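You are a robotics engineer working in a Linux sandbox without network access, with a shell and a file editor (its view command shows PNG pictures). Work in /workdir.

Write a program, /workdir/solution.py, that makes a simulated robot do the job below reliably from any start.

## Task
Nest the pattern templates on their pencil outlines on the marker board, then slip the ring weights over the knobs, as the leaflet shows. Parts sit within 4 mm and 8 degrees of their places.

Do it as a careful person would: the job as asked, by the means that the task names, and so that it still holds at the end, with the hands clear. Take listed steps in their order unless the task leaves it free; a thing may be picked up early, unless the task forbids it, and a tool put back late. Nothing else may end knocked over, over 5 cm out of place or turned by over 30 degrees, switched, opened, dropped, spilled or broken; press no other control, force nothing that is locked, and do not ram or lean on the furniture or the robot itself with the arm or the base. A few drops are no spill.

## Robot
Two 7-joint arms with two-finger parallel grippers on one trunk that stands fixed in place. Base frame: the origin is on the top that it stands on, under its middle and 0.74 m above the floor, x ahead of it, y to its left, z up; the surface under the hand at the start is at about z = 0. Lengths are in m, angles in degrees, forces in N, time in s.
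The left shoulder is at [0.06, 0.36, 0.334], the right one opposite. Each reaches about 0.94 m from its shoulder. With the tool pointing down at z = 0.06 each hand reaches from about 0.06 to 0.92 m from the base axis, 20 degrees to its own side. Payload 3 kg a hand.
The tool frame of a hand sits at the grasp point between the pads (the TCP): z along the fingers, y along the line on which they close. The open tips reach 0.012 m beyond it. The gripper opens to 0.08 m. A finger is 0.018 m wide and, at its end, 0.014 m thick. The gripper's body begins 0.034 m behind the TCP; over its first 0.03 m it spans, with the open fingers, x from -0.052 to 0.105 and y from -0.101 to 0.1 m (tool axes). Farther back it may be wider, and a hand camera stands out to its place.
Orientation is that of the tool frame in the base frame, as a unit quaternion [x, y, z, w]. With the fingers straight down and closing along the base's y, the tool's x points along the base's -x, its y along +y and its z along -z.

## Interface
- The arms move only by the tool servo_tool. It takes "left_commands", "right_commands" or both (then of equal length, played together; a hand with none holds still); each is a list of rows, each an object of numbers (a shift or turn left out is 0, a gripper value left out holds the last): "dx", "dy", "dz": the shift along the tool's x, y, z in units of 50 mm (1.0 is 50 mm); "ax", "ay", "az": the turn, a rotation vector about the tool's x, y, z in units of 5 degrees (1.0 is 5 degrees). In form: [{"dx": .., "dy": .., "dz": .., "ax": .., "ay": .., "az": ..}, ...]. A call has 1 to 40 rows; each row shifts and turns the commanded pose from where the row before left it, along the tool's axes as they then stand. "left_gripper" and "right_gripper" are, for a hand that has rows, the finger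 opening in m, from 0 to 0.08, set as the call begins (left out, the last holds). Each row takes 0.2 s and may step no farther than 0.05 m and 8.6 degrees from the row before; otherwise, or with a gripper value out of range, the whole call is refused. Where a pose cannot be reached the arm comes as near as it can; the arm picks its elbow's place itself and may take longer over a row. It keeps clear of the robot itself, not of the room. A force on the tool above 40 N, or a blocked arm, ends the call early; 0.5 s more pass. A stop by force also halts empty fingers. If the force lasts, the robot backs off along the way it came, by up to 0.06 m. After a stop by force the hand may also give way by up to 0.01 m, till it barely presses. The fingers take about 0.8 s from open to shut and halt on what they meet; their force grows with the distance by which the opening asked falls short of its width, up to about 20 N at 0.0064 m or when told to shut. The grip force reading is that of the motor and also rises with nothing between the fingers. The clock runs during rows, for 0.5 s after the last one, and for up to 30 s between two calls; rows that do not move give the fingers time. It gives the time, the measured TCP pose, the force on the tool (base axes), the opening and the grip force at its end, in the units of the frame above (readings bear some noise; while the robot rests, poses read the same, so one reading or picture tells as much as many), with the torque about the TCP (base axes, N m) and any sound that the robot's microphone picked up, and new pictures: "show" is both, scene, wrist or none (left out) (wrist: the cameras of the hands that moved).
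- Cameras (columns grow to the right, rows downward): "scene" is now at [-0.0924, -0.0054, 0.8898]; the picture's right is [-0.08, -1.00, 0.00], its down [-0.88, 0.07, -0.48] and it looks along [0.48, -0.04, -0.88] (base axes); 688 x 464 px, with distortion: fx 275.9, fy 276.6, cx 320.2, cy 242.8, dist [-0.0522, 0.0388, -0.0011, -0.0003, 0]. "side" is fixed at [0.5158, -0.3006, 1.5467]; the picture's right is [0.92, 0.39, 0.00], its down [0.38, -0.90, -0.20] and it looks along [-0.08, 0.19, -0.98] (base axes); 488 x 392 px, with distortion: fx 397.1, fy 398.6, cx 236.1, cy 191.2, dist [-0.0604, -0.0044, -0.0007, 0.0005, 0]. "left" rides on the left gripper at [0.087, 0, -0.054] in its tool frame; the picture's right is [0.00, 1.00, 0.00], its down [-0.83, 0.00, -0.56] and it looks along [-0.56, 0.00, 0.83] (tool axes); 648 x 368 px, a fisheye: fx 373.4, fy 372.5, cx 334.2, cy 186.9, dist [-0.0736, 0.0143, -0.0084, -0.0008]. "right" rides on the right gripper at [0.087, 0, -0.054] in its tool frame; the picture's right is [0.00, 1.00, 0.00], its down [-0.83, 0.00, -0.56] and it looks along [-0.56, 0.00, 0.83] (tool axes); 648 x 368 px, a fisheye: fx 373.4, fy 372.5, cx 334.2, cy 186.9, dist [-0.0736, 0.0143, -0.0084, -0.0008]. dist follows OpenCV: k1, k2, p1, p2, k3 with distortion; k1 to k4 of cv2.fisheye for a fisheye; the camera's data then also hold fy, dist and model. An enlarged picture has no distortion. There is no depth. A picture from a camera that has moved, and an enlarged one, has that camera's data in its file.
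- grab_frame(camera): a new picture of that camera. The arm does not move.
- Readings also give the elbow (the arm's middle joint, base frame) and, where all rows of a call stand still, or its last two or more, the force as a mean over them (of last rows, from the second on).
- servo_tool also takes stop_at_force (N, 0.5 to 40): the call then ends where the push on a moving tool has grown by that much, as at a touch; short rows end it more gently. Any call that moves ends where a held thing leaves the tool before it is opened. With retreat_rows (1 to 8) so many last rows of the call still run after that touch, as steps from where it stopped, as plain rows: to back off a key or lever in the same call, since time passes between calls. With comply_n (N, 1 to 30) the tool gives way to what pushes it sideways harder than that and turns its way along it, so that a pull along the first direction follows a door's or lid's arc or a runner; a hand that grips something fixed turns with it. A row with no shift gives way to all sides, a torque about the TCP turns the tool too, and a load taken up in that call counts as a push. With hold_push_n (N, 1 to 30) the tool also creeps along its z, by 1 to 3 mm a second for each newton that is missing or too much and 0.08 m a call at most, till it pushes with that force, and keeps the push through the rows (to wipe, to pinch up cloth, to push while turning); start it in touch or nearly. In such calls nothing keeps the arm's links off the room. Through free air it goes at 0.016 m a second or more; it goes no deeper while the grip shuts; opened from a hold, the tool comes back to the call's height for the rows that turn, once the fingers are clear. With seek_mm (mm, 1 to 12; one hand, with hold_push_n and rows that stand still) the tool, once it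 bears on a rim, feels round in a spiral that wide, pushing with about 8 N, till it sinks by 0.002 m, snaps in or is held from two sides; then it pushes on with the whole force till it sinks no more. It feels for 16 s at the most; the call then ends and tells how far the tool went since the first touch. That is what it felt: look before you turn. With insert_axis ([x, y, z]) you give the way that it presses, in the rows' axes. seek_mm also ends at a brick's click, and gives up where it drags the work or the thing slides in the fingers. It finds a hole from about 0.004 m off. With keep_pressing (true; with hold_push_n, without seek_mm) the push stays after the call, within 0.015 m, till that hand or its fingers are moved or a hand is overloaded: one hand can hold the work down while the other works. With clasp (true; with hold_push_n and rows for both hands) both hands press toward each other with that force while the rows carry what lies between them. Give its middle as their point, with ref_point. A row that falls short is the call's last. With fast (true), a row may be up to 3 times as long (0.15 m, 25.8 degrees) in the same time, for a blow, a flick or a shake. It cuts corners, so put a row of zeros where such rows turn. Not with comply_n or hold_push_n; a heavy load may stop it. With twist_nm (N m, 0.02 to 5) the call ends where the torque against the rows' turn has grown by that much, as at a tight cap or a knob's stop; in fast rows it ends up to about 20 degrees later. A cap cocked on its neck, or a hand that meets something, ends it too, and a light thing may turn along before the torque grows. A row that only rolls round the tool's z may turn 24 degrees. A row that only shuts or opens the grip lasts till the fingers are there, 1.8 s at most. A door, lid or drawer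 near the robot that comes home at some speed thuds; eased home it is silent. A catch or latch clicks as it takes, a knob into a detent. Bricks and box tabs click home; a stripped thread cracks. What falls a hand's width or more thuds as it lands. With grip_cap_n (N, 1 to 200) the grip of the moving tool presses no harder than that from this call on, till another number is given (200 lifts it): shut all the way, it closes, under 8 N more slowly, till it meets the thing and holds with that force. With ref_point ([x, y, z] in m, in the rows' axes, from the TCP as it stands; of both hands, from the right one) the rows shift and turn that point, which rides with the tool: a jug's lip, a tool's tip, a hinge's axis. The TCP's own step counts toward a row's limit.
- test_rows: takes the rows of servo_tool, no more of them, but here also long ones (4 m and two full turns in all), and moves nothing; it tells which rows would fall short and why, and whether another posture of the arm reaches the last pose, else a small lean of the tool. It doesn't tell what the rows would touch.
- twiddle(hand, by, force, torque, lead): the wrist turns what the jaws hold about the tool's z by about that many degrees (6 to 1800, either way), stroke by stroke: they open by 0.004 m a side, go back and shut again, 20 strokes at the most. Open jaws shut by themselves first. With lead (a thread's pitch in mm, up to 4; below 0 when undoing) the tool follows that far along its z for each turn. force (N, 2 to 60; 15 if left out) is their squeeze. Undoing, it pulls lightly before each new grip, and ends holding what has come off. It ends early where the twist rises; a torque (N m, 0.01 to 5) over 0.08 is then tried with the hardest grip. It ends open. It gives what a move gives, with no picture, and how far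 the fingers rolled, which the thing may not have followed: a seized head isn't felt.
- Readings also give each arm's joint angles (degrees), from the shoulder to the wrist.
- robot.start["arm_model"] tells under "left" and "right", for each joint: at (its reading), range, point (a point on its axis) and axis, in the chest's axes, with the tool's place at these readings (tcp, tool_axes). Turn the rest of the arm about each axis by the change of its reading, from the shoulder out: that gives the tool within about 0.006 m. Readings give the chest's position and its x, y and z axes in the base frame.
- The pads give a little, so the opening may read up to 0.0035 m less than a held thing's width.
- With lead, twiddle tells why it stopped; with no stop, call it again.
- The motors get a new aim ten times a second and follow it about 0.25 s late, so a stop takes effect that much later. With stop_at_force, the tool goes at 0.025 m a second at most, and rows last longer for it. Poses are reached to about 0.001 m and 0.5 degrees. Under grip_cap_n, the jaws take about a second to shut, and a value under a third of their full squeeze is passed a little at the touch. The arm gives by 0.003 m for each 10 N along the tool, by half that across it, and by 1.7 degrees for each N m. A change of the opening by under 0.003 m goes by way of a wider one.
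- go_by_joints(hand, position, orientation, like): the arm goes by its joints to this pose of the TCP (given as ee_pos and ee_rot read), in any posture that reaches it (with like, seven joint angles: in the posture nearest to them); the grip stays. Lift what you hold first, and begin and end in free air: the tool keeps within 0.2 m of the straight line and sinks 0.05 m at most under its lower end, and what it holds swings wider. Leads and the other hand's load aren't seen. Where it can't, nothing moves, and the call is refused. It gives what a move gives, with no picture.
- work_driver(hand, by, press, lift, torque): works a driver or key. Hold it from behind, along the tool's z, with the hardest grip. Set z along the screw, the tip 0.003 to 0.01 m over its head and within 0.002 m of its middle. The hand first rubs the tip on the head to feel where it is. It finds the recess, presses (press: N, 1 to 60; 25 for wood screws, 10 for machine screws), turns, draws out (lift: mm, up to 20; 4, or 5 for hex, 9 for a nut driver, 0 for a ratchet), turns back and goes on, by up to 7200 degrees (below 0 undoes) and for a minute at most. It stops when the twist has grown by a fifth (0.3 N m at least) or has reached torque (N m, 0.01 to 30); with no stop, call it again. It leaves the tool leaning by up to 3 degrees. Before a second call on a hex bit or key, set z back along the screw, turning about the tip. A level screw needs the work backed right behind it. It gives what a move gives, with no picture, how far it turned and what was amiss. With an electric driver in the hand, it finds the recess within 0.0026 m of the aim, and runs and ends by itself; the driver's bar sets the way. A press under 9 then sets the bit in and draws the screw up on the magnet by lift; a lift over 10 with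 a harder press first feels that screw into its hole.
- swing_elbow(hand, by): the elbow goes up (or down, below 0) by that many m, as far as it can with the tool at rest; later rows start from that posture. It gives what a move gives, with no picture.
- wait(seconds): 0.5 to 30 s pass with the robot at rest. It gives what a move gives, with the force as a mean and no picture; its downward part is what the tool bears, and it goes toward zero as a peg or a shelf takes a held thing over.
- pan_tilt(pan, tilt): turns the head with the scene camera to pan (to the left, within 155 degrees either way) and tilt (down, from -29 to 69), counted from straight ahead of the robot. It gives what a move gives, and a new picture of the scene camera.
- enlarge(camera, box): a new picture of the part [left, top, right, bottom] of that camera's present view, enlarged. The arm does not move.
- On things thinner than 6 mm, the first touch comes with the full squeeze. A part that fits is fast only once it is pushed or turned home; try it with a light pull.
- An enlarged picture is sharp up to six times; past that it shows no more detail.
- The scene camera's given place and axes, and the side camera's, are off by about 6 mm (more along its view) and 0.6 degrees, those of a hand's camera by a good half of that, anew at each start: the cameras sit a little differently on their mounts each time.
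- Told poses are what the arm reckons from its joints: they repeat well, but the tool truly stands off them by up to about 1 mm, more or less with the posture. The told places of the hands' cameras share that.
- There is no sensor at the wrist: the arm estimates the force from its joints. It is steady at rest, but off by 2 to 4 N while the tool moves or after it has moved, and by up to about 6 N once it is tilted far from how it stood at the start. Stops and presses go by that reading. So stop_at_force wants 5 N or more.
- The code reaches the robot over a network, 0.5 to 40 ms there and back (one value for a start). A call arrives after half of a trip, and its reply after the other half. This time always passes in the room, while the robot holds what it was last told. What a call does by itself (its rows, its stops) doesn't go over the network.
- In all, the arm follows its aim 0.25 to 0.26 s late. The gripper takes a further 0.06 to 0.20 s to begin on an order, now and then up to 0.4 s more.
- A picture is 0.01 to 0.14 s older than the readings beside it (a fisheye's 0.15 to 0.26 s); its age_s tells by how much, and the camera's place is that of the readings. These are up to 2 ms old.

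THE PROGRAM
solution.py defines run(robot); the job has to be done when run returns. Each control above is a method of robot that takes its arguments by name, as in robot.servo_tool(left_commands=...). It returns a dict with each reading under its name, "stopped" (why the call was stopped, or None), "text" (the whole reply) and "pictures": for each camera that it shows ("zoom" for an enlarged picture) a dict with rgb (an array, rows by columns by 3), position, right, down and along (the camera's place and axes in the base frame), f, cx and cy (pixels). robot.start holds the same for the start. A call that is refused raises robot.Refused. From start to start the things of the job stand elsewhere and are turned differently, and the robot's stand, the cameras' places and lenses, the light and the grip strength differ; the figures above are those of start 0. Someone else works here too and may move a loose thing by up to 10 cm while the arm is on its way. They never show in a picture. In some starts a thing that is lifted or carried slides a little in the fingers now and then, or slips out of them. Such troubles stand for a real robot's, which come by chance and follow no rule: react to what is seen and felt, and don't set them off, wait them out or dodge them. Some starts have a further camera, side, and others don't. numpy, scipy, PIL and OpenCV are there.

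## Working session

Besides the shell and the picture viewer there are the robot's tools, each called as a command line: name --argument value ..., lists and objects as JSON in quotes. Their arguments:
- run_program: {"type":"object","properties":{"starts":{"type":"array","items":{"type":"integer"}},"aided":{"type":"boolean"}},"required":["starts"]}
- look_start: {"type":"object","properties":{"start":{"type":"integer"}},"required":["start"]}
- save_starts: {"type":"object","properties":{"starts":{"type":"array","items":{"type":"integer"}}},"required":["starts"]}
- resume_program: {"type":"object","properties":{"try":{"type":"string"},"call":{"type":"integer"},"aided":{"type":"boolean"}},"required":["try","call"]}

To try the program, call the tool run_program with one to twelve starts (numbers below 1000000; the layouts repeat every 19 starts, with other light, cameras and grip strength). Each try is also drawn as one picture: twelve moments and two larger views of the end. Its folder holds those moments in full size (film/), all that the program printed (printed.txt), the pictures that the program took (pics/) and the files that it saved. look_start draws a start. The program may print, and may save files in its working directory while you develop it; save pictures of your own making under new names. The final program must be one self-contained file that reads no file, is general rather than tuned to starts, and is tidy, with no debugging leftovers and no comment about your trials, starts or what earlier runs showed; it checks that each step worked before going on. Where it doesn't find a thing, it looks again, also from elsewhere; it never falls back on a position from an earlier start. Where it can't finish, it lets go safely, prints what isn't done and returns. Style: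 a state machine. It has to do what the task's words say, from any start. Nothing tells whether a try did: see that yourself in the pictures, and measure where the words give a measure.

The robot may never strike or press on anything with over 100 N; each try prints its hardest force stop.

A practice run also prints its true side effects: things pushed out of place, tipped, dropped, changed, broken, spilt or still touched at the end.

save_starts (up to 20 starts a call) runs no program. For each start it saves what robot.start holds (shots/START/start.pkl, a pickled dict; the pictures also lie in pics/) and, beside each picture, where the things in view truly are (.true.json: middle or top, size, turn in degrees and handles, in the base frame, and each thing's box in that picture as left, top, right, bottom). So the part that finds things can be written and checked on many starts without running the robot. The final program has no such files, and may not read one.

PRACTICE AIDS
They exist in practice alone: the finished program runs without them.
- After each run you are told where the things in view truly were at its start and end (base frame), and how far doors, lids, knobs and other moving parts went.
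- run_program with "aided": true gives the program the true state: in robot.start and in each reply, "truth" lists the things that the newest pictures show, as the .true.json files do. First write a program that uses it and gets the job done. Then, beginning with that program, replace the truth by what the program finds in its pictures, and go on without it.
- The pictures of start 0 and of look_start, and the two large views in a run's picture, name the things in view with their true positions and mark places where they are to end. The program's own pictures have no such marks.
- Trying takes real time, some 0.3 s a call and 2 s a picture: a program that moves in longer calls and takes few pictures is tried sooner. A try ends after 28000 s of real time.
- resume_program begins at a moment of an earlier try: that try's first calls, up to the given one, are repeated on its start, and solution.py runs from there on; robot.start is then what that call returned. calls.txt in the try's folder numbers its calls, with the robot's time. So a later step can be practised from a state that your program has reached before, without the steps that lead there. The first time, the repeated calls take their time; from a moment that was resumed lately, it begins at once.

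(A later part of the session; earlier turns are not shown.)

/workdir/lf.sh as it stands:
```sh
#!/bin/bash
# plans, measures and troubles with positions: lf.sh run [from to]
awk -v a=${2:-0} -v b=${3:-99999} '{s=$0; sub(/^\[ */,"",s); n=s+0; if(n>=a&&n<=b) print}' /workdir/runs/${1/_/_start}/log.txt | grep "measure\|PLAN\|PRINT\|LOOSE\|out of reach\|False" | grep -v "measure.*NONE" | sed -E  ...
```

run_program --starts '[30030,30019,30057,30058,30059,30060,30061,30062,30063,30064,30065,30066]'

```text
start 30030: the program ran to its end; ended at 724 s after 470 calls; force stops 0; side effects: none; picture: runs/036_start30030/film.png
truly, at the start (base frame, m): marker board middle [0.342, -0.09, 0.007], turned -90.0 degrees; pocket flap template middle [0.266, 0.319, 0.021], turned -89.0 degrees; pocket flap template middle [0.268, 0.165, 0.021], turned 91.0 degrees; diamond gusset template middle [0.387, -0.352, 0.021], turned 78.0 degrees; vent gusset template middle [0.283, -0.287, 0.021], turned -60.0 degrees; vent gusset template middle [0.208, -0.637, 0.015], turned 121.0 degrees; pocket flap template middle [0.352, 0.321, 0.021], turned 91.0 degrees; pocket flap template middle [0.355, 0.167, 0.021], turned -89.0 degrees; cuff template middle [0.174, -0.47, 0.015], turned 109.0 degrees; zip guard template middle [0.316, -0.512, 0.021], turned -142.0 degrees; placket template middle [0.457, -0.368, 0.021], turned -90.0 degrees; sleeve tab template middle [0.457, -0.522, 0.021], turned -90.0 degrees; ring weight middle [0.568, 0.237, 0.007], turned -76.0 degrees; ring weight middle [0.541, 0.374, 0.007], turned -57.0 degrees; ring weight middle [0.456, 0.151, 0.013], turned -145.0 degrees; ring weight middle [0.601, 0.14, 0.007], turned -19.0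 degrees
truly, at the end (base frame, m): marker board middle [0.342, -0.09, 0.007], turned -90.0 degrees; pocket flap template middle [0.321, -0.158, 0.024], turned -90.0 degrees; pocket flap template middle [0.26, -0.021, 0.024], turned 90.0 degrees; diamond gusset template middle [0.29, -0.09, 0.024], turned 90.0 degrees; vent gusset template middle [0.291, 0.033, 0.024], turned 90.0 degrees; vent gusset template middle [0.289, -0.212, 0.024], turned -90.0 degrees; pocket flap template middle [0.321, -0.021, 0.024], turned -90.0 degrees; pocket flap template middle [0.259, -0.158, 0.024], turned 90.0 degrees; cuff template middle [0.382, -0.044, 0.024], turned -90.0 degrees; zip guard template middle [0.382, -0.181, 0.024], turned -91.0 degrees; placket template middle [0.434, -0.039, 0.024], turned -90.0 degrees; sleeve tab template middle [0.434, -0.168, 0.024], turned -90.0 degrees; ring weight middle [0.26, -0.021, 0.02], turned -117.0 degrees; ring weight middle [0.258, -0.158, 0.02], turned -78.0 degrees; ring weight middle [0.321, -0.021, 0.02], turned -178.0 degrees; ring weight middle [0.382, -0.044, 0.02], turned -109.0 degrees
CARRY: the right arm did not finish its move (stopped (right hand): the held thing left the tool; the commanded pose is now the measured one)
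All parts are in place.

start 30019: the program ran to its end; ended at 713 s after 465 calls; force stops 0; side effects: none; picture: runs/036_start30019/film.png
truly, at the start (base frame, m): marker board middle [0.311, 0.11, 0.007], turned 176.0 degrees; pocket flap template middle [0.306, 0.505, 0.021], turned -174.0 degrees; pocket flap template middle [0.275, 0.368, 0.021], turned 90.0 degrees; diamond gusset template middle [0.528, -0.2, 0.015], turned 93.0 degrees; vent gusset template middle [0.094, -0.103, 0.015], turned -168.0 degrees; vent gusset template middle [0.506, -0.416, 0.015], turned 124.0 degrees; pocket flap template middle [0.623, 0.452, 0.015], turned 87.0 degrees; pocket flap template middle [0.409, 0.325, 0.021], turned 3.0 degrees; cuff template middle [0.368, -0.172, 0.021], turned -90.0 degrees; zip guard template middle [0.284, -0.333, 0.021], turned -106.0 degrees; placket template middle [0.457, -0.168, 0.021], turned -90.0 degrees; sleeve tab template middle [0.137, -0.234, 0.015], turned 101.0 degrees; ring weight middle [0.462, 0.478, 0.013], turned -99.0 degrees; ring weight middle [0.551, 0.653, 0.007], turned 116.0 degrees; ring weight middle [0.385, 0.662, 0.007], turned 114.0 degrees; ring weight middle [0.536, 0.374, 0.007], turned -52.0 degrees
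truly, at the end (base frame, m): marker board middle [0.311, 0.11, 0.007], turned 176.0 degrees; pocket flap template middle [0.381, 0.127, 0.024], turned 176.0 degrees; pocket flap template middle [0.245, 0.136, 0.024], turned 176.0 degrees; diamond gusset template middle [0.316, 0.162, 0.024], turned 176.0 degrees; vent gusset template middle [0.193, 0.17, 0.024], turned 175.0 degrees; vent gusset template middle [0.437, 0.152, 0.024], turned -5.0 degrees; pocket flap template middle [0.249, 0.197, 0.024], turned -5.0 degrees; pocket flap template middle [0.386, 0.188, 0.024], turned -5.0 degrees; cuff template middle [0.355, 0.068, 0.024], turned 176.0 degrees; zip guard template middle [0.218, 0.077, 0.024], turned 176.0 degrees; placket template middle [0.355, 0.016, 0.024], turned 175.0 degrees; sleeve tab template middle [0.227, 0.025, 0.024], turned 176.0 degrees; ring weight middle [0.387, 0.188, 0.02], turned -155.0 degrees; ring weight middle [0.244, 0.136, 0.02], turned 100.0 degrees; ring weight middle [0.355, 0.068, 0.02], turned 68.0 degrees; ring weight middle [0.382, 0.126, 0.02], turned -127.0 degrees
All parts are in place.

start 30057: the program ran to its end; ended at 761 s after 488 calls; force stops 0; side effects: none; picture: runs/036_start30057/film.png
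truly, at the start (base frame, m): marker board middle [0.311, 0.11, 0.007], turned 176.0 degrees; pocket flap template middle [0.306, 0.505, 0.021], turned -174.0 degrees; pocket flap template middle [0.275, 0.368, 0.021], turned 90.0 degrees; diamond gusset template middle [0.528, -0.2, 0.015], turned 93.0 degrees; vent gusset template middle [0.094, -0.103, 0.015], turned -168.0 degrees; vent gusset template middle [0.506, -0.416, 0.015], turned 124.0 degrees; pocket flap template middle [0.623, 0.452, 0.015], turned 87.0 degrees; pocket flap template middle [0.409, 0.325, 0.021], turned 3.0 degrees; cuff template middle [0.368, -0.172, 0.021], turned -90.0 degrees; zip guard template middle [0.284, -0.333, 0.021], turned -106.0 degrees; placket template middle [0.457, -0.168, 0.021], turned -90.0 degrees; sleeve tab template middle [0.137, -0.234, 0.015], turned 101.0 degrees; ring weight middle [0.462, 0.478, 0.013], turned -99.0 degrees; ring weight middle [0.551, 0.653, 0.007], turned 116.0 degrees; ring weight middle [0.385, 0.662, 0.007], turned 114.0 degrees; ring weight middle [0.536, 0.374, 0.007], turned -52.0 degrees
truly, at the end (base frame, m): marker board middle [0.311, 0.11, 0.007], turned 176.0 degrees; pocket flap template middle [0.381, 0.127, 0.024], turned 176.0 degrees; pocket flap template middle [0.245, 0.137, 0.024], turned 176.0 degrees; diamond gusset template middle [0.316, 0.162, 0.024], turned 175.0 degrees; vent gusset template middle [0.194, 0.172, 0.024], turned 176.0 degrees; vent gusset template middle [0.438, 0.153, 0.024], turned -5.0 degrees; pocket flap template middle [0.249, 0.198, 0.024], turned -5.0 degrees; pocket flap template middle [0.386, 0.188, 0.024], turned -4.0 degrees; cuff template middle [0.354, 0.067, 0.024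], turned 176.0 degrees; zip guard template middle [0.218, 0.078, 0.024], turned 176.0 degrees; placket template middle [0.356, 0.015, 0.024], turned 176.0 degrees; sleeve tab template middle [0.227, 0.025, 0.024], turned 176.0 degrees; ring weight middle [0.386, 0.188, 0.02], turned -153.0 degrees; ring weight middle [0.245, 0.138, 0.02], turned 81.0 degrees; ring weight middle [0.355, 0.067, 0.02], turned 50.0 degrees; ring weight middle [0.382, 0.127, 0.02], turned -126.0 degrees
APPROACH: the ring weight is not where it was
All parts are in place.

start 30058: the program ran to its end; ended at 730 s after 463 calls; force stops 0; side effects: none; picture: runs/036_start30058/film.png
truly, at the start (base frame, m): marker board middle [0.334, 0.011, 0.007], turned 165.0 degrees; pocket flap template middle [0.634, 0.416, 0.015], turned 94.0 degrees; pocket flap template middle [0.275, 0.268, 0.021], turned 90.0 degrees; diamond gusset template middle [0.271, -0.285, 0.021], turned -4.0 degrees; vent gusset template middle [0.177, -0.43, 0.015], turned 125.0 degrees; vent gusset template middle [0.276, -0.423, 0.021], turned 57.0 degrees; pocket flap template middle [0.362, 0.422, 0.021], turned 90.0 degrees; pocket flap template middle [0.362, 0.268, 0.021], turned -90.0 degrees; cuff template middle [0.368, -0.272, 0.021], turned -90.0 degrees; zip guard template middle [0.587, -0.449, 0.015], turned 87.0 degrees; placket template middle [0.457, -0.268, 0.021], turned -90.0 degrees; sleeve tab template middle [0.4, -0.544, 0.015], turned -161.0 degrees; ring weight middle [0.453, 0.459, 0.013], turned -90.0 degrees; ring weight middle [0.267, 0.449, 0.013], turned -86.0 degrees; ring weight middle [0.464, 0.56, 0.007], turned -76.0 degrees; ring weight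 middle [0.452, 0.371, 0.013], turned 1.0 degrees
truly, at the end (base frame, m): marker board middle [0.334, 0.011, 0.007], turned 165.0 degrees; pocket flap template middle [0.421, 0.073, 0.024], turned -15.0 degrees; pocket flap template middle [0.273, 0.049, 0.024], turned 166.0 degrees; diamond gusset template middle [0.347, 0.061, 0.024], turned 166.0 degrees; vent gusset template middle [0.228, 0.092, 0.024], turned 167.0 degrees; vent gusset template middle [0.465, 0.03, 0.024], turned -14.0 degrees; pocket flap template middle [0.406, 0.015, 0.024], turned 165.0 degrees; pocket flap template middle [0.289, 0.108, 0.024], turned -15.0 degrees; cuff template middle [0.367, -0.04, 0.024], turned 166.0 degrees; zip guard template middle [0.236, -0.005, 0.024], turned 165.0 degrees; placket template middle [0.36, -0.092, 0.024], turned 165.0 degrees; sleeve tab template middle [0.236, -0.059, 0.024], turned 165.0 degrees; ring weight middle [0.289, 0.109, 0.02], turned -105.0 degrees; ring weight middle [0.273, 0.048, 0.02], turned 180.0 degrees; ring weight middle [0.406, 0.014, 0.02], turned -140.0 degrees; ring weight middle [0.421, 0.073, 0.02], turned -64.0 degrees
All parts are in place.

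start 30059: the program ran to its end; ended at 648 s after 431 calls; force stops 0; side effects: none; picture: runs/036_start30059/film.png
truly, at the start (base frame, m): marker board middle [0.355, -0.09, 0.007], turned -90.0 degrees; pocket flap template middle [0.275, 0.322, 0.021], turned -90.0 degrees; pocket flap template middle [0.194, 0.155, 0.015], turned 89.0 degrees; diamond gusset template middle [0.167, -0.208, 0.015], turned 10.0 degrees; vent gusset template middle [0.135, -0.605, 0.015], turned -70.0 degrees; vent gusset template middle [0.555, -0.496, 0.015], turned 27.0 degrees; pocket flap template middle [0.393, 0.357, 0.021], turned -175.0 degrees; pocket flap template middle [0.362, 0.168, 0.021], turned -90.0 degrees; cuff template middle [0.368, -0.372, 0.021], turned -90.0 degrees; zip guard template middle [0.358, -0.522, 0.021], turned -169.0 degrees; placket template middle [0.457, -0.368, 0.021], turned -90.0 degrees; sleeve tab template middle [0.457, -0.522, 0.021], turned -90.0 degrees; ring weight middle [0.435, 0.207, 0.013], turned -159.0 degrees; ring weight middle [0.521, 0.212, 0.007], turned 158.0 degrees; ring weight middle [0.641, 0.276, 0.007], turned -58.0 degrees; ring weight middle [0.287, 0.211, 0.013], turned -117.0 degrees
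truly, at the end (base frame, m): marker board middle [0.355, -0.09, 0.007], turned -90.0 degrees; pocket flap template middle [0.334, -0.159, 0.024], turned -90.0 degrees; pocket flap template middle [0.334, -0.021, 0.024], turned -90.0 degrees; diamond gusset template middle [0.302, -0.09, 0.024], turned 0.0 degrees; vent gusset template middle [0.304, -0.212, 0.024], turned -91.0 degrees; vent gusset template middle [0.303, 0.032, 0.024], turned 90.0 degrees; pocket flap template middle [0.273, -0.021, 0.024], turned 91.0 degrees; pocket flap template middle [0.273, -0.158, 0.024], turned 90.0 degrees; cuff template middle [0.395, -0.043, 0.024], turned -90.0 degrees; zip guard template middle [0.395, -0.181, 0.024], turned -89.0 degrees; placket template middle [0.447, -0.038, 0.024], turned -90.0 degrees; sleeve tab template middle [0.447, -0.168, 0.024], turned -90.0 degrees; ring weight middle [0.272, -0.021, 0.02], turned 171.0 degrees; ring weight middle [0.334, -0.159, 0.02], turned 158.0 degrees; ring weight middle [0.273, -0.159, 0.02], turned -118.0 degrees; ring weight middle [0.334, -0.021, 0.02], turned -134.0 degrees
All parts are in place.

start 30060: the program ran to its end; ended at 684 s after 457 calls; force stops 0; side effects: none; picture: runs/036_start30060/film.png
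truly, at the start (base frame, m): marker board middle [0.305, 0.06, 0.007], turned -90.0 degrees; pocket flap template middle [0.225, 0.472, 0.021], turned -90.0 degrees; pocket flap template middle [0.225, 0.318, 0.021], turned 90.0 degrees; diamond gusset template middle [0.116, -0.097, 0.015], turned -32.0 degrees; vent gusset template middle [0.513, -0.365, 0.015], turned 174.0 degrees; vent gusset template middle [0.212, -0.203, 0.021], turned 9.0 degrees; pocket flap template middle [0.312, 0.472, 0.021], turned 90.0 degrees; pocket flap template middle [0.335, 0.315, 0.021], turned 90.0 degrees; cuff template middle [0.318, -0.222, 0.021], turned -90.0 degrees; zip guard template middle [0.512, -0.207, 0.015], turned 178.0 degrees; placket template middle [0.407, -0.218, 0.021], turned -90.0 degrees; sleeve tab template middle [0.407, -0.372, 0.021], turned -90.0 degrees; ring weight middle [0.472, 0.425, 0.007], turned -115.0 degrees; ring weight middle [0.515, 0.348, 0.007], turned -33.0 degrees; ring weight middle [0.592, 0.457, 0.007], turned -165.0 degrees; ring weight middle [0.404, 0.352, 0.013], turned -92.0 degrees
truly, at the end (base frame, m): marker board middle [0.305, 0.06, 0.007], turned -90.0 degrees; pocket flap template middle [0.284, 0.129, 0.024], turned -90.0 degrees; pocket flap template middle [0.285, -0.009, 0.024], turned -89.0 degrees; diamond gusset template middle [0.253, 0.06, 0.024], turned -89.0 degrees; vent gusset template middle [0.254, 0.182, 0.024], turned 90.0 degrees; vent gusset template middle [0.253, -0.063, 0.024], turned -90.0 degrees; pocket flap template middle [0.223, -0.009, 0.024], turned 90.0 degrees; pocket flap template middle [0.223, 0.129, 0.024], turned 90.0 degrees; cuff template middle [0.346, 0.107, 0.024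], turned -90.0 degrees; zip guard template middle [0.346, -0.03, 0.024], turned -90.0 degrees; placket template middle [0.397, 0.111, 0.024], turned -90.0 degrees; sleeve tab template middle [0.397, -0.018, 0.024], turned -90.0 degrees; ring weight middle [0.284, 0.129, 0.02], turned -134.0 degrees; ring weight middle [0.223, -0.009, 0.02], turned -142.0 degrees; ring weight middle [0.285, -0.009, 0.02], turned 165.0 degrees; ring weight middle [0.222, 0.129, 0.02], turned -141.0 degrees
All parts are in place.

start 30061: the program ran to its end; ended at 720 s after 464 calls; force stops 0; side effects: none; picture: runs/036_start30061/film.png
truly, at the start (base frame, m): marker board middle [0.343, -0.092, 0.007], turned -91.0 degrees; pocket flap template middle [0.275, 0.322, 0.021], turned -90.0 degrees; pocket flap template middle [0.275, 0.168, 0.021], turned 90.0 degrees; diamond gusset template middle [0.263, -0.395, 0.021], turned 50.0 degrees; vent gusset template middle [0.424, -0.561, 0.021], turned -67.0 degrees; vent gusset template middle [0.323, -0.519, 0.021], turned -155.0 degrees; pocket flap template middle [0.362, 0.322, 0.021], turned 90.0 degrees; pocket flap template middle [0.362, 0.168, 0.021], turned -90.0 degrees; cuff template middle [0.368, -0.372, 0.021], turned -90.0 degrees; zip guard template middle [0.314, -0.646, 0.015], turned -169.0 degrees; placket template middle [0.457, -0.368, 0.021], turned -90.0 degrees; sleeve tab template middle [0.654, -0.442, 0.015], turned 122.0 degrees; ring weight middle [0.414, 0.471, 0.007], turned 131.0 degrees; ring weight middle [0.111, 0.216, 0.007], turned -18.0 degrees; ring weight middle [0.438, 0.15, 0.013], turned 124.0 degrees; ring weight middle [0.557, 0.177, 0.007], turned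 -152.0 degrees
truly, at the end (base frame, m): marker board middle [0.343, -0.092, 0.007], turned -91.0 degrees; pocket flap template middle [0.321, -0.16, 0.024], turned -91.0 degrees; pocket flap template middle [0.261, -0.022, 0.024], turned 89.0 degrees; diamond gusset template middle [0.291, -0.091, 0.024], turned 89.0 degrees; vent gusset template middle [0.292, 0.031, 0.024], turned 89.0 degrees; vent gusset template middle [0.29, -0.214, 0.024], turned -91.0 degrees; pocket flap template middle [0.323, -0.023, 0.024], turned -91.0 degrees; pocket flap template middle [0.26, -0.16, 0.024], turned 89.0 degrees; cuff template middle [0.384, -0.046, 0.024], turned -90.0 degrees; zip guard template middle [0.382, -0.183, 0.024], turned -90.0 degrees; placket template middle [0.435, -0.042, 0.024], turned -91.0 degrees; sleeve tab template middle [0.434, -0.171, 0.024], turned -90.0 degrees; ring weight middle [0.322, -0.023, 0.02], turned 50.0 degrees; ring weight middle [0.384, -0.045, 0.02], turned 11.0 degrees; ring weight middle [0.261, -0.023, 0.02], turned 114.0 degrees; ring weight middle [0.26, -0.16, 0.02], turned -172.0 degrees
APPROACH: the vent gusset is not where it was
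All parts are in place.

start 30062: the program ran to its end; ended at 673 s after 441 calls; force stops 0; side effects: none; picture: runs/036_start30062/film.png
truly, at the start (base frame, m): marker board middle [0.331, -0.077, 0.007], turned 3.0 degrees; pocket flap template middle [0.593, 0.251, 0.015], turned -95.0 degrees; pocket flap template middle [0.275, 0.168, 0.021], turned 90.0 degrees; diamond gusset template middle [0.266, -0.554, 0.021], turned -12.0 degrees; vent gusset template middle [0.1, -0.47, 0.015], turned 30.0 degrees; vent gusset template middle [0.568, -0.438, 0.015], turned 88.0 degrees; pocket flap template middle [0.164, 0.227, 0.015], turned -97.0 degrees; pocket flap template middle [0.362, 0.168, 0.021], turned -90.0 degrees; cuff template middle [0.368, -0.372, 0.021], turned -90.0 degrees; zip guard template middle [0.368, -0.533, 0.021], turned -90.0 degrees; placket template middle [0.457, -0.368, 0.021], turned -90.0 degrees; sleeve tab template middle [0.457, -0.522, 0.021], turned -90.0 degrees; ring weight middle [0.453, 0.114, 0.013], turned -33.0 degrees; ring weight middle [0.585, 0.433, 0.007], turned 171.0 degrees; ring weight middle [0.298, 0.281, 0.013], turned 75.0 degrees; ring weight middle [0.445, 0.276, 0.013], turned 27.0 degrees
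truly, at the end (base frame, m): marker board middle [0.331, -0.077, 0.007], turned 3.0 degrees; pocket flap template middle [0.267, -0.163, 0.024], turned -177.0 degrees; pocket flap template middle [0.264, -0.101, 0.024], turned 3.0 degrees; diamond gusset template middle [0.333, -0.129, 0.024], turned 93.0 degrees; vent gusset template middle [0.455, -0.122, 0.024], turned 3.0 degrees; vent gusset template middle [0.211, -0.135, 0.024], turned -177.0 degrees; pocket flap template middle [0.401, -0.095, 0.024], turned 3.0 degrees; pocket flap template middle [0.403, -0.155, 0.024], turned -177.0 degrees; cuff template middle [0.283, -0.038, 0.024], turned 3.0 degrees; zip guard template middle [0.419, -0.033, 0.024], turned 3.0 degrees; placket template middle [0.275, 0.013, 0.024], turned 3.0 degrees; sleeve tab template middle [0.404, 0.019, 0.024], turned 3.0 degrees; ring weight middle [0.283, -0.038, 0.02], turned -16.0 degrees; ring weight middle [0.263, -0.101, 0.02], turned 124.0 degrees; ring weight middle [0.402, -0.094, 0.02], turned -83.0 degrees; ring weight middle [0.266, -0.163, 0.02], turned 0.0 degrees
All parts are in place.

start 30063: the program ran to its end; ended at 749 s after 470 calls; force stops 0; side effects: none; picture: runs/036_start30063/film.png
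truly, at the start (base frame, m): marker board middle [0.331, 0.159, 0.007], turned -92.0 degrees; pocket flap template middle [0.225, 0.572, 0.021], turned -90.0 degrees; pocket flap template middle [0.225, 0.418, 0.021], turned 90.0 degrees; diamond gusset template middle [0.108, -0.099, 0.015], turned 7.0 degrees; vent gusset template middle [0.572, -0.203, 0.015], turned -163.0 degrees; vent gusset template middle [0.221, -0.301, 0.021], turned -127.0 degrees; pocket flap template middle [0.312, 0.572, 0.021], turned 90.0 degrees; pocket flap template middle [0.348, 0.412, 0.021], turned -92.0 degrees; cuff template middle [0.318, -0.122, 0.021], turned -90.0 degrees; zip guard template middle [0.106, -0.229, 0.015], turned 95.0 degrees; placket template middle [0.407, -0.118, 0.021], turned -90.0 degrees; sleeve tab template middle [0.407, -0.272, 0.021], turned -90.0 degrees; ring weight middle [0.396, 0.72, 0.007], turned 160.0 degrees; ring weight middle [0.118, 0.585, 0.007], turned -13.0 degrees; ring weight middle [0.564, 0.602, 0.007], turned -167.0 degrees; ring weight middle [0.415, 0.399, 0.013], turned 89.0 degrees
truly, at the end (base frame, m): marker board middle [0.331, 0.159, 0.007], turned -92.0 degrees; pocket flap template middle [0.312, 0.229, 0.024], turned -92.0 degrees; pocket flap template middle [0.307, 0.091, 0.024], turned -92.0 degrees; diamond gusset template middle [0.279, 0.161, 0.024], turned -2.0 degrees; vent gusset template middle [0.284, 0.283, 0.024], turned 88.0 degrees; vent gusset template middle [0.274, 0.039, 0.024], turned -92.0 degrees; pocket flap template middle [0.251, 0.231, 0.024], turned 88.0 degrees; pocket flap template middle [0.246, 0.094, 0.024], turned 88.0 degrees; cuff template middle [0.373, 0.203, 0.024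], turned -92.0 degrees; zip guard template middle [0.367, 0.067, 0.024], turned -93.0 degrees; placket template middle [0.425, 0.206, 0.024], turned -92.0 degrees; sleeve tab template middle [0.42, 0.077, 0.024], turned -92.0 degrees; ring weight middle [0.306, 0.091, 0.02], turned -143.0 degrees; ring weight middle [0.312, 0.229, 0.02], turned -86.0 degrees; ring weight middle [0.246, 0.094, 0.02], turned 89.0 degrees; ring weight middle [0.251, 0.231, 0.02], turned 37.0 degrees
All parts are in place.

start 30064: the program ran to its end; ended at 979 s after 612 calls; force stops 0; side effects: none; picture: runs/036_start30064/film.png
truly, at the start (base frame, m): marker board middle [0.345, 0.106, 0.007], turned -93.0 degrees; pocket flap template middle [0.275, 0.522, 0.021], turned -90.0 degrees; pocket flap template middle [0.275, 0.368, 0.021], turned 90.0 degrees; diamond gusset template middle [0.333, -0.101, 0.021], turned 8.0 degrees; vent gusset template middle [0.34, -0.312, 0.021], turned 44.0 degrees; vent gusset template middle [0.119, -0.115, 0.015], turned -75.0 degrees; pocket flap template middle [0.362, 0.522, 0.021], turned 90.0 degrees; pocket flap template middle [0.362, 0.368, 0.021], turned -90.0 degrees; cuff template middle [0.638, -0.231, 0.015], turned -102.0 degrees; zip guard template middle [0.075, -0.234, 0.015], turned 34.0 degrees; placket template middle [0.258, -0.165, 0.021], turned 91.0 degrees; sleeve tab template middle [0.457, -0.322, 0.021], turned -90.0 degrees; ring weight middle [0.428, 0.652, 0.007], turned -123.0 degrees; ring weight middle [0.447, 0.442, 0.013], turned 156.0 degrees; ring weight middle [0.549, 0.543, 0.007], turned 145.0 degrees; ring weight middle [0.59, 0.444, 0.007], turned -89.0 degrees
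truly, at the end (base frame, m): marker board middle [0.345, 0.106, 0.007], turned -93.0 degrees; pocket flap template middle [0.326, 0.176, 0.024], turned -92.0 degrees; pocket flap template middle [0.32, 0.039, 0.024], turned -93.0 degrees; diamond gusset template middle [0.293, 0.108, 0.024], turned -2.0 degrees; vent gusset template middle [0.298, 0.231, 0.024], turned 88.0 degrees; vent gusset template middle [0.287, -0.014, 0.024], turned -93.0 degrees; pocket flap template middle [0.265, 0.178, 0.024], turned 88.0 degrees; pocket flap template middle [0.26, 0.041, 0.024], turned 87.0 degrees; cuff template middle [0.386, 0.151, 0.024], turned -93.0 degrees; zip guard template middle [0.381, 0.014, 0.024], turned -92.0 degrees; placket template middle [0.439, 0.153, 0.024], turned -92.0 degrees; sleeve tab template middle [0.434, 0.025, 0.024], turned -91.0 degrees; ring weight middle [0.386, 0.151, 0.02], turned -85.0 degrees; ring weight middle [0.259, 0.041, 0.02], turned 94.0 degrees; ring weight middle [0.326, 0.176, 0.02], turned 93.0 degrees; ring weight middle [0.32, 0.039, 0.02], turned -152.0 degrees
RELEASE: the placket does not sit in its place
GRASP: the right arm did not finish its move (stopped in row 8 (right hand): the held thing left the tool; the commanded pose is now the measured one)
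All parts are in place.

start 30065: the program ran to its end; ended at 673 s after 425 calls; force stops 0; side effects: none; picture: runs/036_start30065/film.png
truly, at the start (base frame, m): marker board middle [0.337, 0.166, 0.007], turned -92.0 degrees; pocket flap template middle [0.225, 0.572, 0.021], turned -90.0 degrees; pocket flap template middle [0.087, 0.54, 0.015], turned -87.0 degrees; diamond gusset template middle [0.11, -0.066, 0.015], turned 143.0 degrees; vent gusset template middle [0.198, -0.181, 0.021], turned -50.0 degrees; vent gusset template middle [0.525, -0.376, 0.015], turned 111.0 degrees; pocket flap template middle [0.312, 0.572, 0.021], turned 90.0 degrees; pocket flap template middle [0.388, 0.449, 0.021], turned 89.0 degrees; cuff template middle [0.318, -0.122, 0.021], turned -90.0 degrees; zip guard template middle [0.314, -0.297, 0.021], turned 176.0 degrees; placket template middle [0.407, -0.118, 0.021], turned -90.0 degrees; sleeve tab template middle [0.407, -0.272, 0.021], turned -90.0 degrees; ring weight middle [0.574, 0.575, 0.007], turned -25.0 degrees; ring weight middle [0.361, 0.721, 0.007], turned -140.0 degrees; ring weight middle [0.232, 0.4, 0.013], turned 130.0 degrees; ring weight middle [0.508, 0.464, 0.007], turned 169.0 degrees
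truly, at the end (base frame, m): marker board middle [0.337, 0.166, 0.007], turned -92.0 degrees; pocket flap template middle [0.318, 0.235, 0.024], turned -92.0 degrees; pocket flap template middle [0.313, 0.099, 0.024], turned -92.0 degrees; diamond gusset template middle [0.285, 0.168, 0.024], turned 88.0 degrees; vent gusset template middle [0.281, 0.046, 0.024], turned -92.0 degrees; vent gusset template middle [0.289, 0.29, 0.024], turned 89.0 degrees; pocket flap template middle [0.253, 0.101, 0.024], turned 88.0 degrees; pocket flap template middle [0.257, 0.238, 0.024], turned 88.0 degrees; cuff template middle [0.379, 0.21, 0.024], turned -92.0 degrees; zip guard template middle [0.374, 0.074, 0.024], turned -92.0 degrees; placket template middle [0.431, 0.214, 0.024], turned -92.0 degrees; sleeve tab template middle [0.426, 0.086, 0.024], turned -92.0 degrees; ring weight middle [0.252, 0.101, 0.02], turned 172.0 degrees; ring weight middle [0.313, 0.098, 0.02], turned -83.0 degrees; ring weight middle [0.318, 0.234, 0.02], turned 118.0 degrees; ring weight middle [0.257, 0.238, 0.02], turned 76.0 degrees
All parts are in place.

start 30066: the program ran to its end; ended at 941 s after 615 calls; force stops 0; side effects: none; picture: runs/036_start30066/film.png
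truly, at the start (base frame, m): marker board middle [0.361, -0.087, 0.007], turned -89.0 degrees; pocket flap template middle [0.275, 0.322, 0.021], turned -90.0 degrees; pocket flap template middle [0.336, 0.146, 0.021], turned 34.0 degrees; diamond gusset template middle [0.175, -0.197, 0.015], turned 177.0 degrees; vent gusset template middle [0.372, -0.651, 0.015], turned -11.0 degrees; vent gusset template middle [0.211, -0.591, 0.015], turned -134.0 degrees; pocket flap template middle [0.362, 0.322, 0.021], turned 90.0 degrees; pocket flap template middle [0.179, 0.002, 0.015], turned 89.0 degrees; cuff template middle [0.368, -0.372, 0.021], turned -90.0 degrees; zip guard template middle [0.558, -0.413, 0.015], turned 85.0 degrees; placket template middle [0.457, -0.368, 0.021], turned -90.0 degrees; sleeve tab template middle [0.571, -0.559, 0.015], turned 79.0 degrees; ring weight middle [0.165, 0.219, 0.007], turned -35.0 degrees; ring weight middle [0.605, 0.413, 0.007], turned -13.0 degrees; ring weight middle [0.513, 0.442, 0.007], turned 92.0 degrees; ring weight middle [0.462, 0.182, 0.013], turned 60.0 degrees
truly, at the end (base frame, m): marker board middle [0.361, -0.087, 0.007], turned -89.0 degrees; pocket flap template middle [0.342, -0.156, 0.024], turned -88.0 degrees; pocket flap template middle [0.277, -0.02, 0.024], turned 92.0 degrees; diamond gusset template middle [0.309, -0.088, 0.024], turned 92.0 degrees; vent gusset template middle [0.306, 0.035, 0.024], turned 92.0 degrees; vent gusset template middle [0.313, -0.21, 0.024], turned -89.0 degrees; pocket flap template middle [0.338, -0.019, 0.024], turned -89.0 degrees; pocket flap template middle [0.281, -0.156, 0.024], turned 92.0 degrees; cuff template middle [0.4, -0.04, 0.024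], turned -88.0 degrees; zip guard template middle [0.404, -0.176, 0.024], turned -89.0 degrees; placket template middle [0.452, -0.033, 0.024], turned -88.0 degrees; sleeve tab template middle [0.455, -0.162, 0.024], turned -88.0 degrees; ring weight middle [0.4, -0.039, 0.02], turned -1.0 degrees; ring weight middle [0.281, -0.156, 0.02], turned -92.0 degrees; ring weight middle [0.342, -0.155, 0.02], turned 3.0 degrees; ring weight middle [0.277, -0.02, 0.02], turned 11.0 degrees
CARRY: the pocket flap is not in the fingers
GRASP: the right arm did not finish its move (stopped in row 8 (right hand): the held thing left the tool; the commanded pose is now the measured one)
SET_DOWN: the sleeve tab has shifted in the fingers
CARRY: the sleeve tab is not in the fingers
GRASP: the right arm did not finish its move (stopped in row 8 (right hand): the held thing left the tool; the commanded pose is now the measured one)
All parts are in place.
```

```bash
cd /workdir && python3 tidy.py; ./build.sh && wc -l solution.py && grep -n "log.txt\|rec.pkl\|open(\|pickle\|truth" solution.py; cat build.sh; ./lf.sh 036_30064 | cut -c1-200 | tail -60
```

```text
['slack: float = 20 * MM  # How much lower it may hang once it slides or tips in the fingers.', "# The leaflet's steps: kind, x and y of the knob in mm and turn in degrees, the board's ruler at -y.", '# How far a pose may be from its guess, along and about its x, y and z; and the reaches to seek its edges in.', 'BY_TIPS = np.arange(len(LEANS)) > 8  # The last grips are by the very tips, for parts by a rim or a column.', 'SMALL_PART = 0.03  # The fingers hide too much of a part under this radius to measure it afresh.', 'SURE = 0.85  # With less of its edges seen, a long part may be measured end for end or shifted along itself.',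 '# ---- states: getting to know the table', '# ---- states: moving one part', '# ---- states: setbacks and the end', '# ---- looking', '# ---- planning and moving']
2030 solution.py
2030 solution.py
#!/bin/bash
cd /workdir
files="src/a_model.py src/b_vision.py src/c_motion.py src/d_job.py"
python3 - $files <<'P' > core.py
import sys
print("\n\n".join(open(f).read() for f in sys.argv[1:]),end="")
P
if [ "$1" = dev ]; then (cat core.py; echo; echo; cat src/z_dev.py $2) > solution.py; else cp core.py solution.py; fi
python3 -c "import solution" && wc -l solution.py
137 measure v137 vent gusset [0.91, 0.0] face 1.0 c 0.9 at [343.2 -308.6 6.] [0. -0. 43.6]
152 PLAN vent gusset left cost 1.6 lean 22 from [121.1 -119.2 0.] to [288.2 -18.0] slot [49. 24. 28. 133. 13. 37. 50.]
161 measure v161 vent gusset [0.9, 0.0] face 1.0 c 0.9 at [119.8 -119.0 0.] [-0. -0. -75.1]
179 PLAN diamond gusset right cost 0.4 lean 12 from [333.4 -100.5 6.] to [293.1 108.9] slot [40. 9. 4. 152. -11. 30. -14.]
186 measure v186 diamond gusset [1.0] face 1.0 c 1.0 at [332.8 -100.8 6.] [-0. 0. 8.1]
201 PLAN pocket flap left cost 2.3 lean 32 from [275.5 522.3 6.] to [325.8 176.0] slot [-3. 6. -28. 159. -12. 47. -11.]
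207 measure v207 pocket flap [1.0, 0.4] face 0.9 c 1.0 at [274.5 522.0 6.] [-0. -0. -90.0]
223 PLAN pocket flap left cost 5.1 lean 40 from [275.6 368.5 6.] to [371.3 463.1] SPARE [1. 4. -9. 162. 11. 54. 3.]
227 measure v227 pocket flap [1.0, 0.4] face 0.9 c 1.0 at [274.4 368.1 6.] [0. 0. 90.0]
235 PLAN pocket flap left cost 1.3 lean 12 from [371.3 463.1 6.] to [320.2 39.1] slot [-22. 4. 4. 161. 0. 27. 1.]
239 measure v239 pocket flap [1.0, 0.5] face 1.0 c 1.0 at [371.4 464.3 6.] [0. 0. 70.2]
259 PLAN zip guard right cost 12.9 lean 57 from [75.6 -233.8 0.] to [367.8 -170.7] SPARE [9. 16. 56. 165. -8. 64. 15.]
266 measure v266 zip guard [0.7, 0.2] face 0.9 c 0.7 at [74.8 -233.7 -0.] [0. -0. 34.2]
277 PLAN zip guard left cost 1.1 lean 12 from [367.8 -170.7 6.] to [381. 13.9] slot [60. 32. -0. 116. 23. 28. 99.]
284 measure v284 zip guard [1.0, 0.2] face 0.9 c 1.0 at [368.6 -171.6 6.] [-0. 0. 29.9]
301 PLAN cuff right cost 0.5 lean 0 from [638.0 -230.0 0.] to [386.7 150.6] slot [13. 31. 0. 117. 0. 32. -16.]
307 measure v307 cuff [1.0, 0.8] face 1.0 c 1.0 at [637.4 -230.1 -0.] [-0. -0. -101.8]
325 PLAN sleeve tab right cost 0.5 lean 12 from [457.6 -323.6 6.] to [433.2 23.0] slot [10. 12. -4. 148. -0. 32. -4.]
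329 measure v329 sleeve tab [0.97, 0.7] face 0.9 c 0.9 at [457.0 -323.6 6.] [-0. 0. -89.9]
345 PLAN placket left cost 0.9 lean 0 from [258.4 -164.7 6.] to [438.7 153.5] slot [69. 27. 0. 124. 0. 28. -139.]
352 measure v352 placket [1.0, 0.6] face 1.0 c 1.0 at [258.8 -164.8 6.] [-0. 0. 91.3]
369 SEAT placket [0.46, 0.3] face -1.0 False
369 PRINT RELEASE: the placket does not sit in its place
401 LOOSE 5 ['ring', 'ring', 'ring', 'ring', 'ring']
404 measure v404 placket [0.83, 0.8] face 1.0 c 0.8 at [439.2 151.8 8.8] [-0. -0. -93.0]
406 measure SIL [383] placket [0.5] [446.6 175.3 28.3] tilt 150 head -27
409 measure SIL [383, 409] placket [0.42, 0.5] [449.3 159.2 14.5] tilt 164 head -155
409 measure SIL [385] placket [0.5] [446.9 170.7 25.9] tilt 152 head -34
412 measure SIL [385, 412] placket [0.53, 0.5] [447.0 177.3 17.1] tilt 156 head -22
412 measure SIL [387] placket [0.4] [449.8 189.1 23.8] tilt 154 head -33
412 measure SIL [389] placket [0.5] [447.5 174.1 28.2] tilt 152 head -36
415 measure SIL [389, 415] placket [0.45, 0.4] [448.9 161.9 12.9] tilt 169 head -146
415 measure SIL [391] placket [0.4] [317.8 269.7 17.0] tilt 132 head 90
415 measure SIL [395] placket [0.6] [443.0 95.4 31.7] tilt 143 head 71
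418 measure SIL [395, 418] placket [0.58, 0.7] [445.3 146.9 27.0] tilt 154 head 59
421 measure SIL [395, 418, 421] placket [0.59, 0.7, 0.4] [445.8 159.9 13.3] tilt 156 head 13
421 measure SIL [395, 418, 421] placket [0.59, 0.72, 0.4] [439.7 160.7 37.6] tilt 7 head -159
421 measure SIL [397] placket [0.3] [380.6 -53.0 24.8] tilt 136 head 79
421 measure SIL [399] placket [0.3] [366.3 -52.8 27.2] tilt 126 head 94
421 PLAN placket right cost 0.3 lean 12 from [439.2 151.8 8.8] to [602.9 -240.1] SPARE [52. 41. 2. 95. 0. 55. 6.]
427 measure v427 placket [0.56, 0.4] face 1.0 c 0.7 at [439.0 152.4 12.0] [2.1 -1.5 -92.9]
445 PLAN placket right cost 0.3 lean 12 from [602.9 -240.1 0.] to [438.9 153.5] slot [15. 30. -3. 116. -0. 46. -7.]
450 measure v450 placket [1.0, 0.7] face 1.0 c 1.0 at [602.4 -240.3 0.] [0. 0. -117.1]
475 PLAN ring weight right cost 0.7 lean 0 from [497.5 -426.4 -0.] to [265.4 178.5] slot [-9. 15. 0. 148. 0. 17. 61.]
480 measure v480 ring weight [1.0] face 1.0 c 1.0 at [497.1 -426.7 -0.] [0. 0. 0.]
483 servo_tool stopped in row 8 (right hand): the held thing left the tool
483 PRINT GRASP: the right arm  (stopped in row 8 (right hand): the held thing left the tool
505 measure v505 ring weight [1.0] face 1.0 c 1.0 at [497.5 -426.9 -0.] [0. 0. 0.]
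507 LOOSE 5 ['ring', 'ring', 'ring', 'ring', 'ring']
511 PLAN ring weight right cost 0.7 lean 0 from [497.5 -426.9 -0.] to [265.4 178.4] slot [-9. 16. 0. 148. 0. 17. 61.]
516 measure v516 ring weight [1.0] face 1.0 c 1.0 at [497.3 -427.2 -0.] [0. 0. 0.]
529 PLAN ring weight left cost 0.4 lean 12 from [447.5 442.5 6.] to [258.8 42.0] slot [-10. 13. -2. 148. -0. 31. -2.]
535 measure v535 ring weight [1.0] face 1.0 c 1.0 at [446.8 442.2 6.] [-0. 0. 0.]
547 PLAN ring weight left cost 0.7 lean 12 from [549.7 543.5 -0.] to [326.0 175.8] slot [-20. 27. -0. 123. -0. 42. -0.]
553 measure v553 ring weight [1.0] face 1.0 c 1.0 at [549.1 542.9 -0.] [-0. 0. 0.]
566 PLAN ring weight left cost 0.6 lean 0 from [590.5 444.3 -0.] to [319.3 39.0] slot [-9. 25. -0. 129. -0. 25. -119.]
572 measure v572 ring weight [0.9] face 1.0 c 0.9 at [589.9 443.9 -0.] [0. -0. 0.]
587 PLAN ring weight left cost 2.9 lean -12 from [428.3 652.7 -0.] to [386.8 150.9] slot [-21. 19. -17. 144. -22. 16. 95.]
592 measure v592 ring weight [1.0] face 1.0 c 1.0 at [428.1 651.9 -0.] [-0. -0. 0.]
611 PRINT All parts are in place.
```

```bash
cd /workdir && cp solution.py keep/solution_final.py && md5sum solution.py keep/solution_final.py && head -40 solution.py && tail -30 solution.py
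```

```text
8f261b370def259be97f5b840d3f481c  solution.py
8f261b370def259be97f5b840d3f481c  keep/solution_final.py
"""Nest the pattern templates on the marker board, then slip the ring weights over the knobs.

The hand cameras are calibrated on the board's pencil outlines. Each part is then found, measured
where it lies, in the fingers and in its place, and moved along paths that are checked against a
model of the room. Lengths are in metres and angles in radians; poses are 4 x 4 matrices.
"""
from dataclasses import dataclass, replace
from enum import Enum, auto
from itertools import chain, product

import cv2
import numpy as np
from scipy.ndimage import gaussian_filter1d
from scipy.sparse.csgraph import dijkstra
from scipy.spatial.distance import cdist
from scipy.spatial.transform import Rotation

MM, DEG = 0.001, np.pi / 180


class Trouble(Exception):
    """A step did not work."""


# ---------------------------------------------------------------------------------------- geometry

def rot(axis, angle):
    """Rotation matrices about the x (0), y (1) or z (2) axis."""
    angle = np.asarray(angle, float)
    matrix = np.zeros(angle.shape + (3, 3))
    i, j = (axis + 1) % 3, (axis + 2) % 3
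    matrix[..., axis, axis] = 1
    matrix[..., i, i] = matrix[..., j, j] = np.cos(angle)
    matrix[..., j, i] = np.sin(angle)
    matrix[..., i, j] = -np.sin(angle)
    return matrix


def make_pose(rotation, position=(0, 0, 0)):
    pose = np.zeros(np.shape(rotation)[:-2] + (4, 4))
    def view_board(self, arm, turn, lean, distance):
        """Aim a camera at the board, about so far turned from facing its own shoulder, and so leaning."""
        middle = self.board.pose[:3, 3]
        yaw = np.arctan2(*(arm.shoulder - middle)[1::-1]) + turn
        changes = np.array([0, -10, 10, -20, 20]) * DEG
        penalties = 4 * np.add.outer(np.abs(changes), np.abs(changes)).ravel()
        if not self.visit(arm, viewpoints(middle, distance, yaw + 2 * changes, lean + changes), penalties):
            raise Trouble("no view of the board is free")

    def lookouts(self, sideways):
        shift = 0.01 * min(self.setbacks, 3) * self.random.uniform(-1, 1)
        return np.vstack([viewpoints((0.44 + shift, y, 0), 0.535, [np.pi], [21 * DEG]) for y in sideways])

    def park(self, arm):
        """Take an arm up to its own side of the board, where its camera overlooks that half of the table."""
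        if arm not in self.parked:
            spreads = np.arange(0.38, 0.2, -0.02)
            tools = self.lookouts(self.room.table[1, 3] + np.sign(arm.shoulder[1]) * spreads)
            costs, postures = arm.best_postures(self.room, tools, WIDE_OPEN)
            if not np.isfinite(costs).any():
                raise Trouble(f"the {arm.side} arm has no room to withdraw")
            for waypoint in arm.path(self.room, postures[np.argmin(costs - 10 * spreads)], self.random):
                arm.go(waypoint)
            arm.set_fingers(WIDE_OPEN)
            arm.parking = arm.posture
            self.parked.add(arm)


def run(robot):
    Job(robot).run()
```

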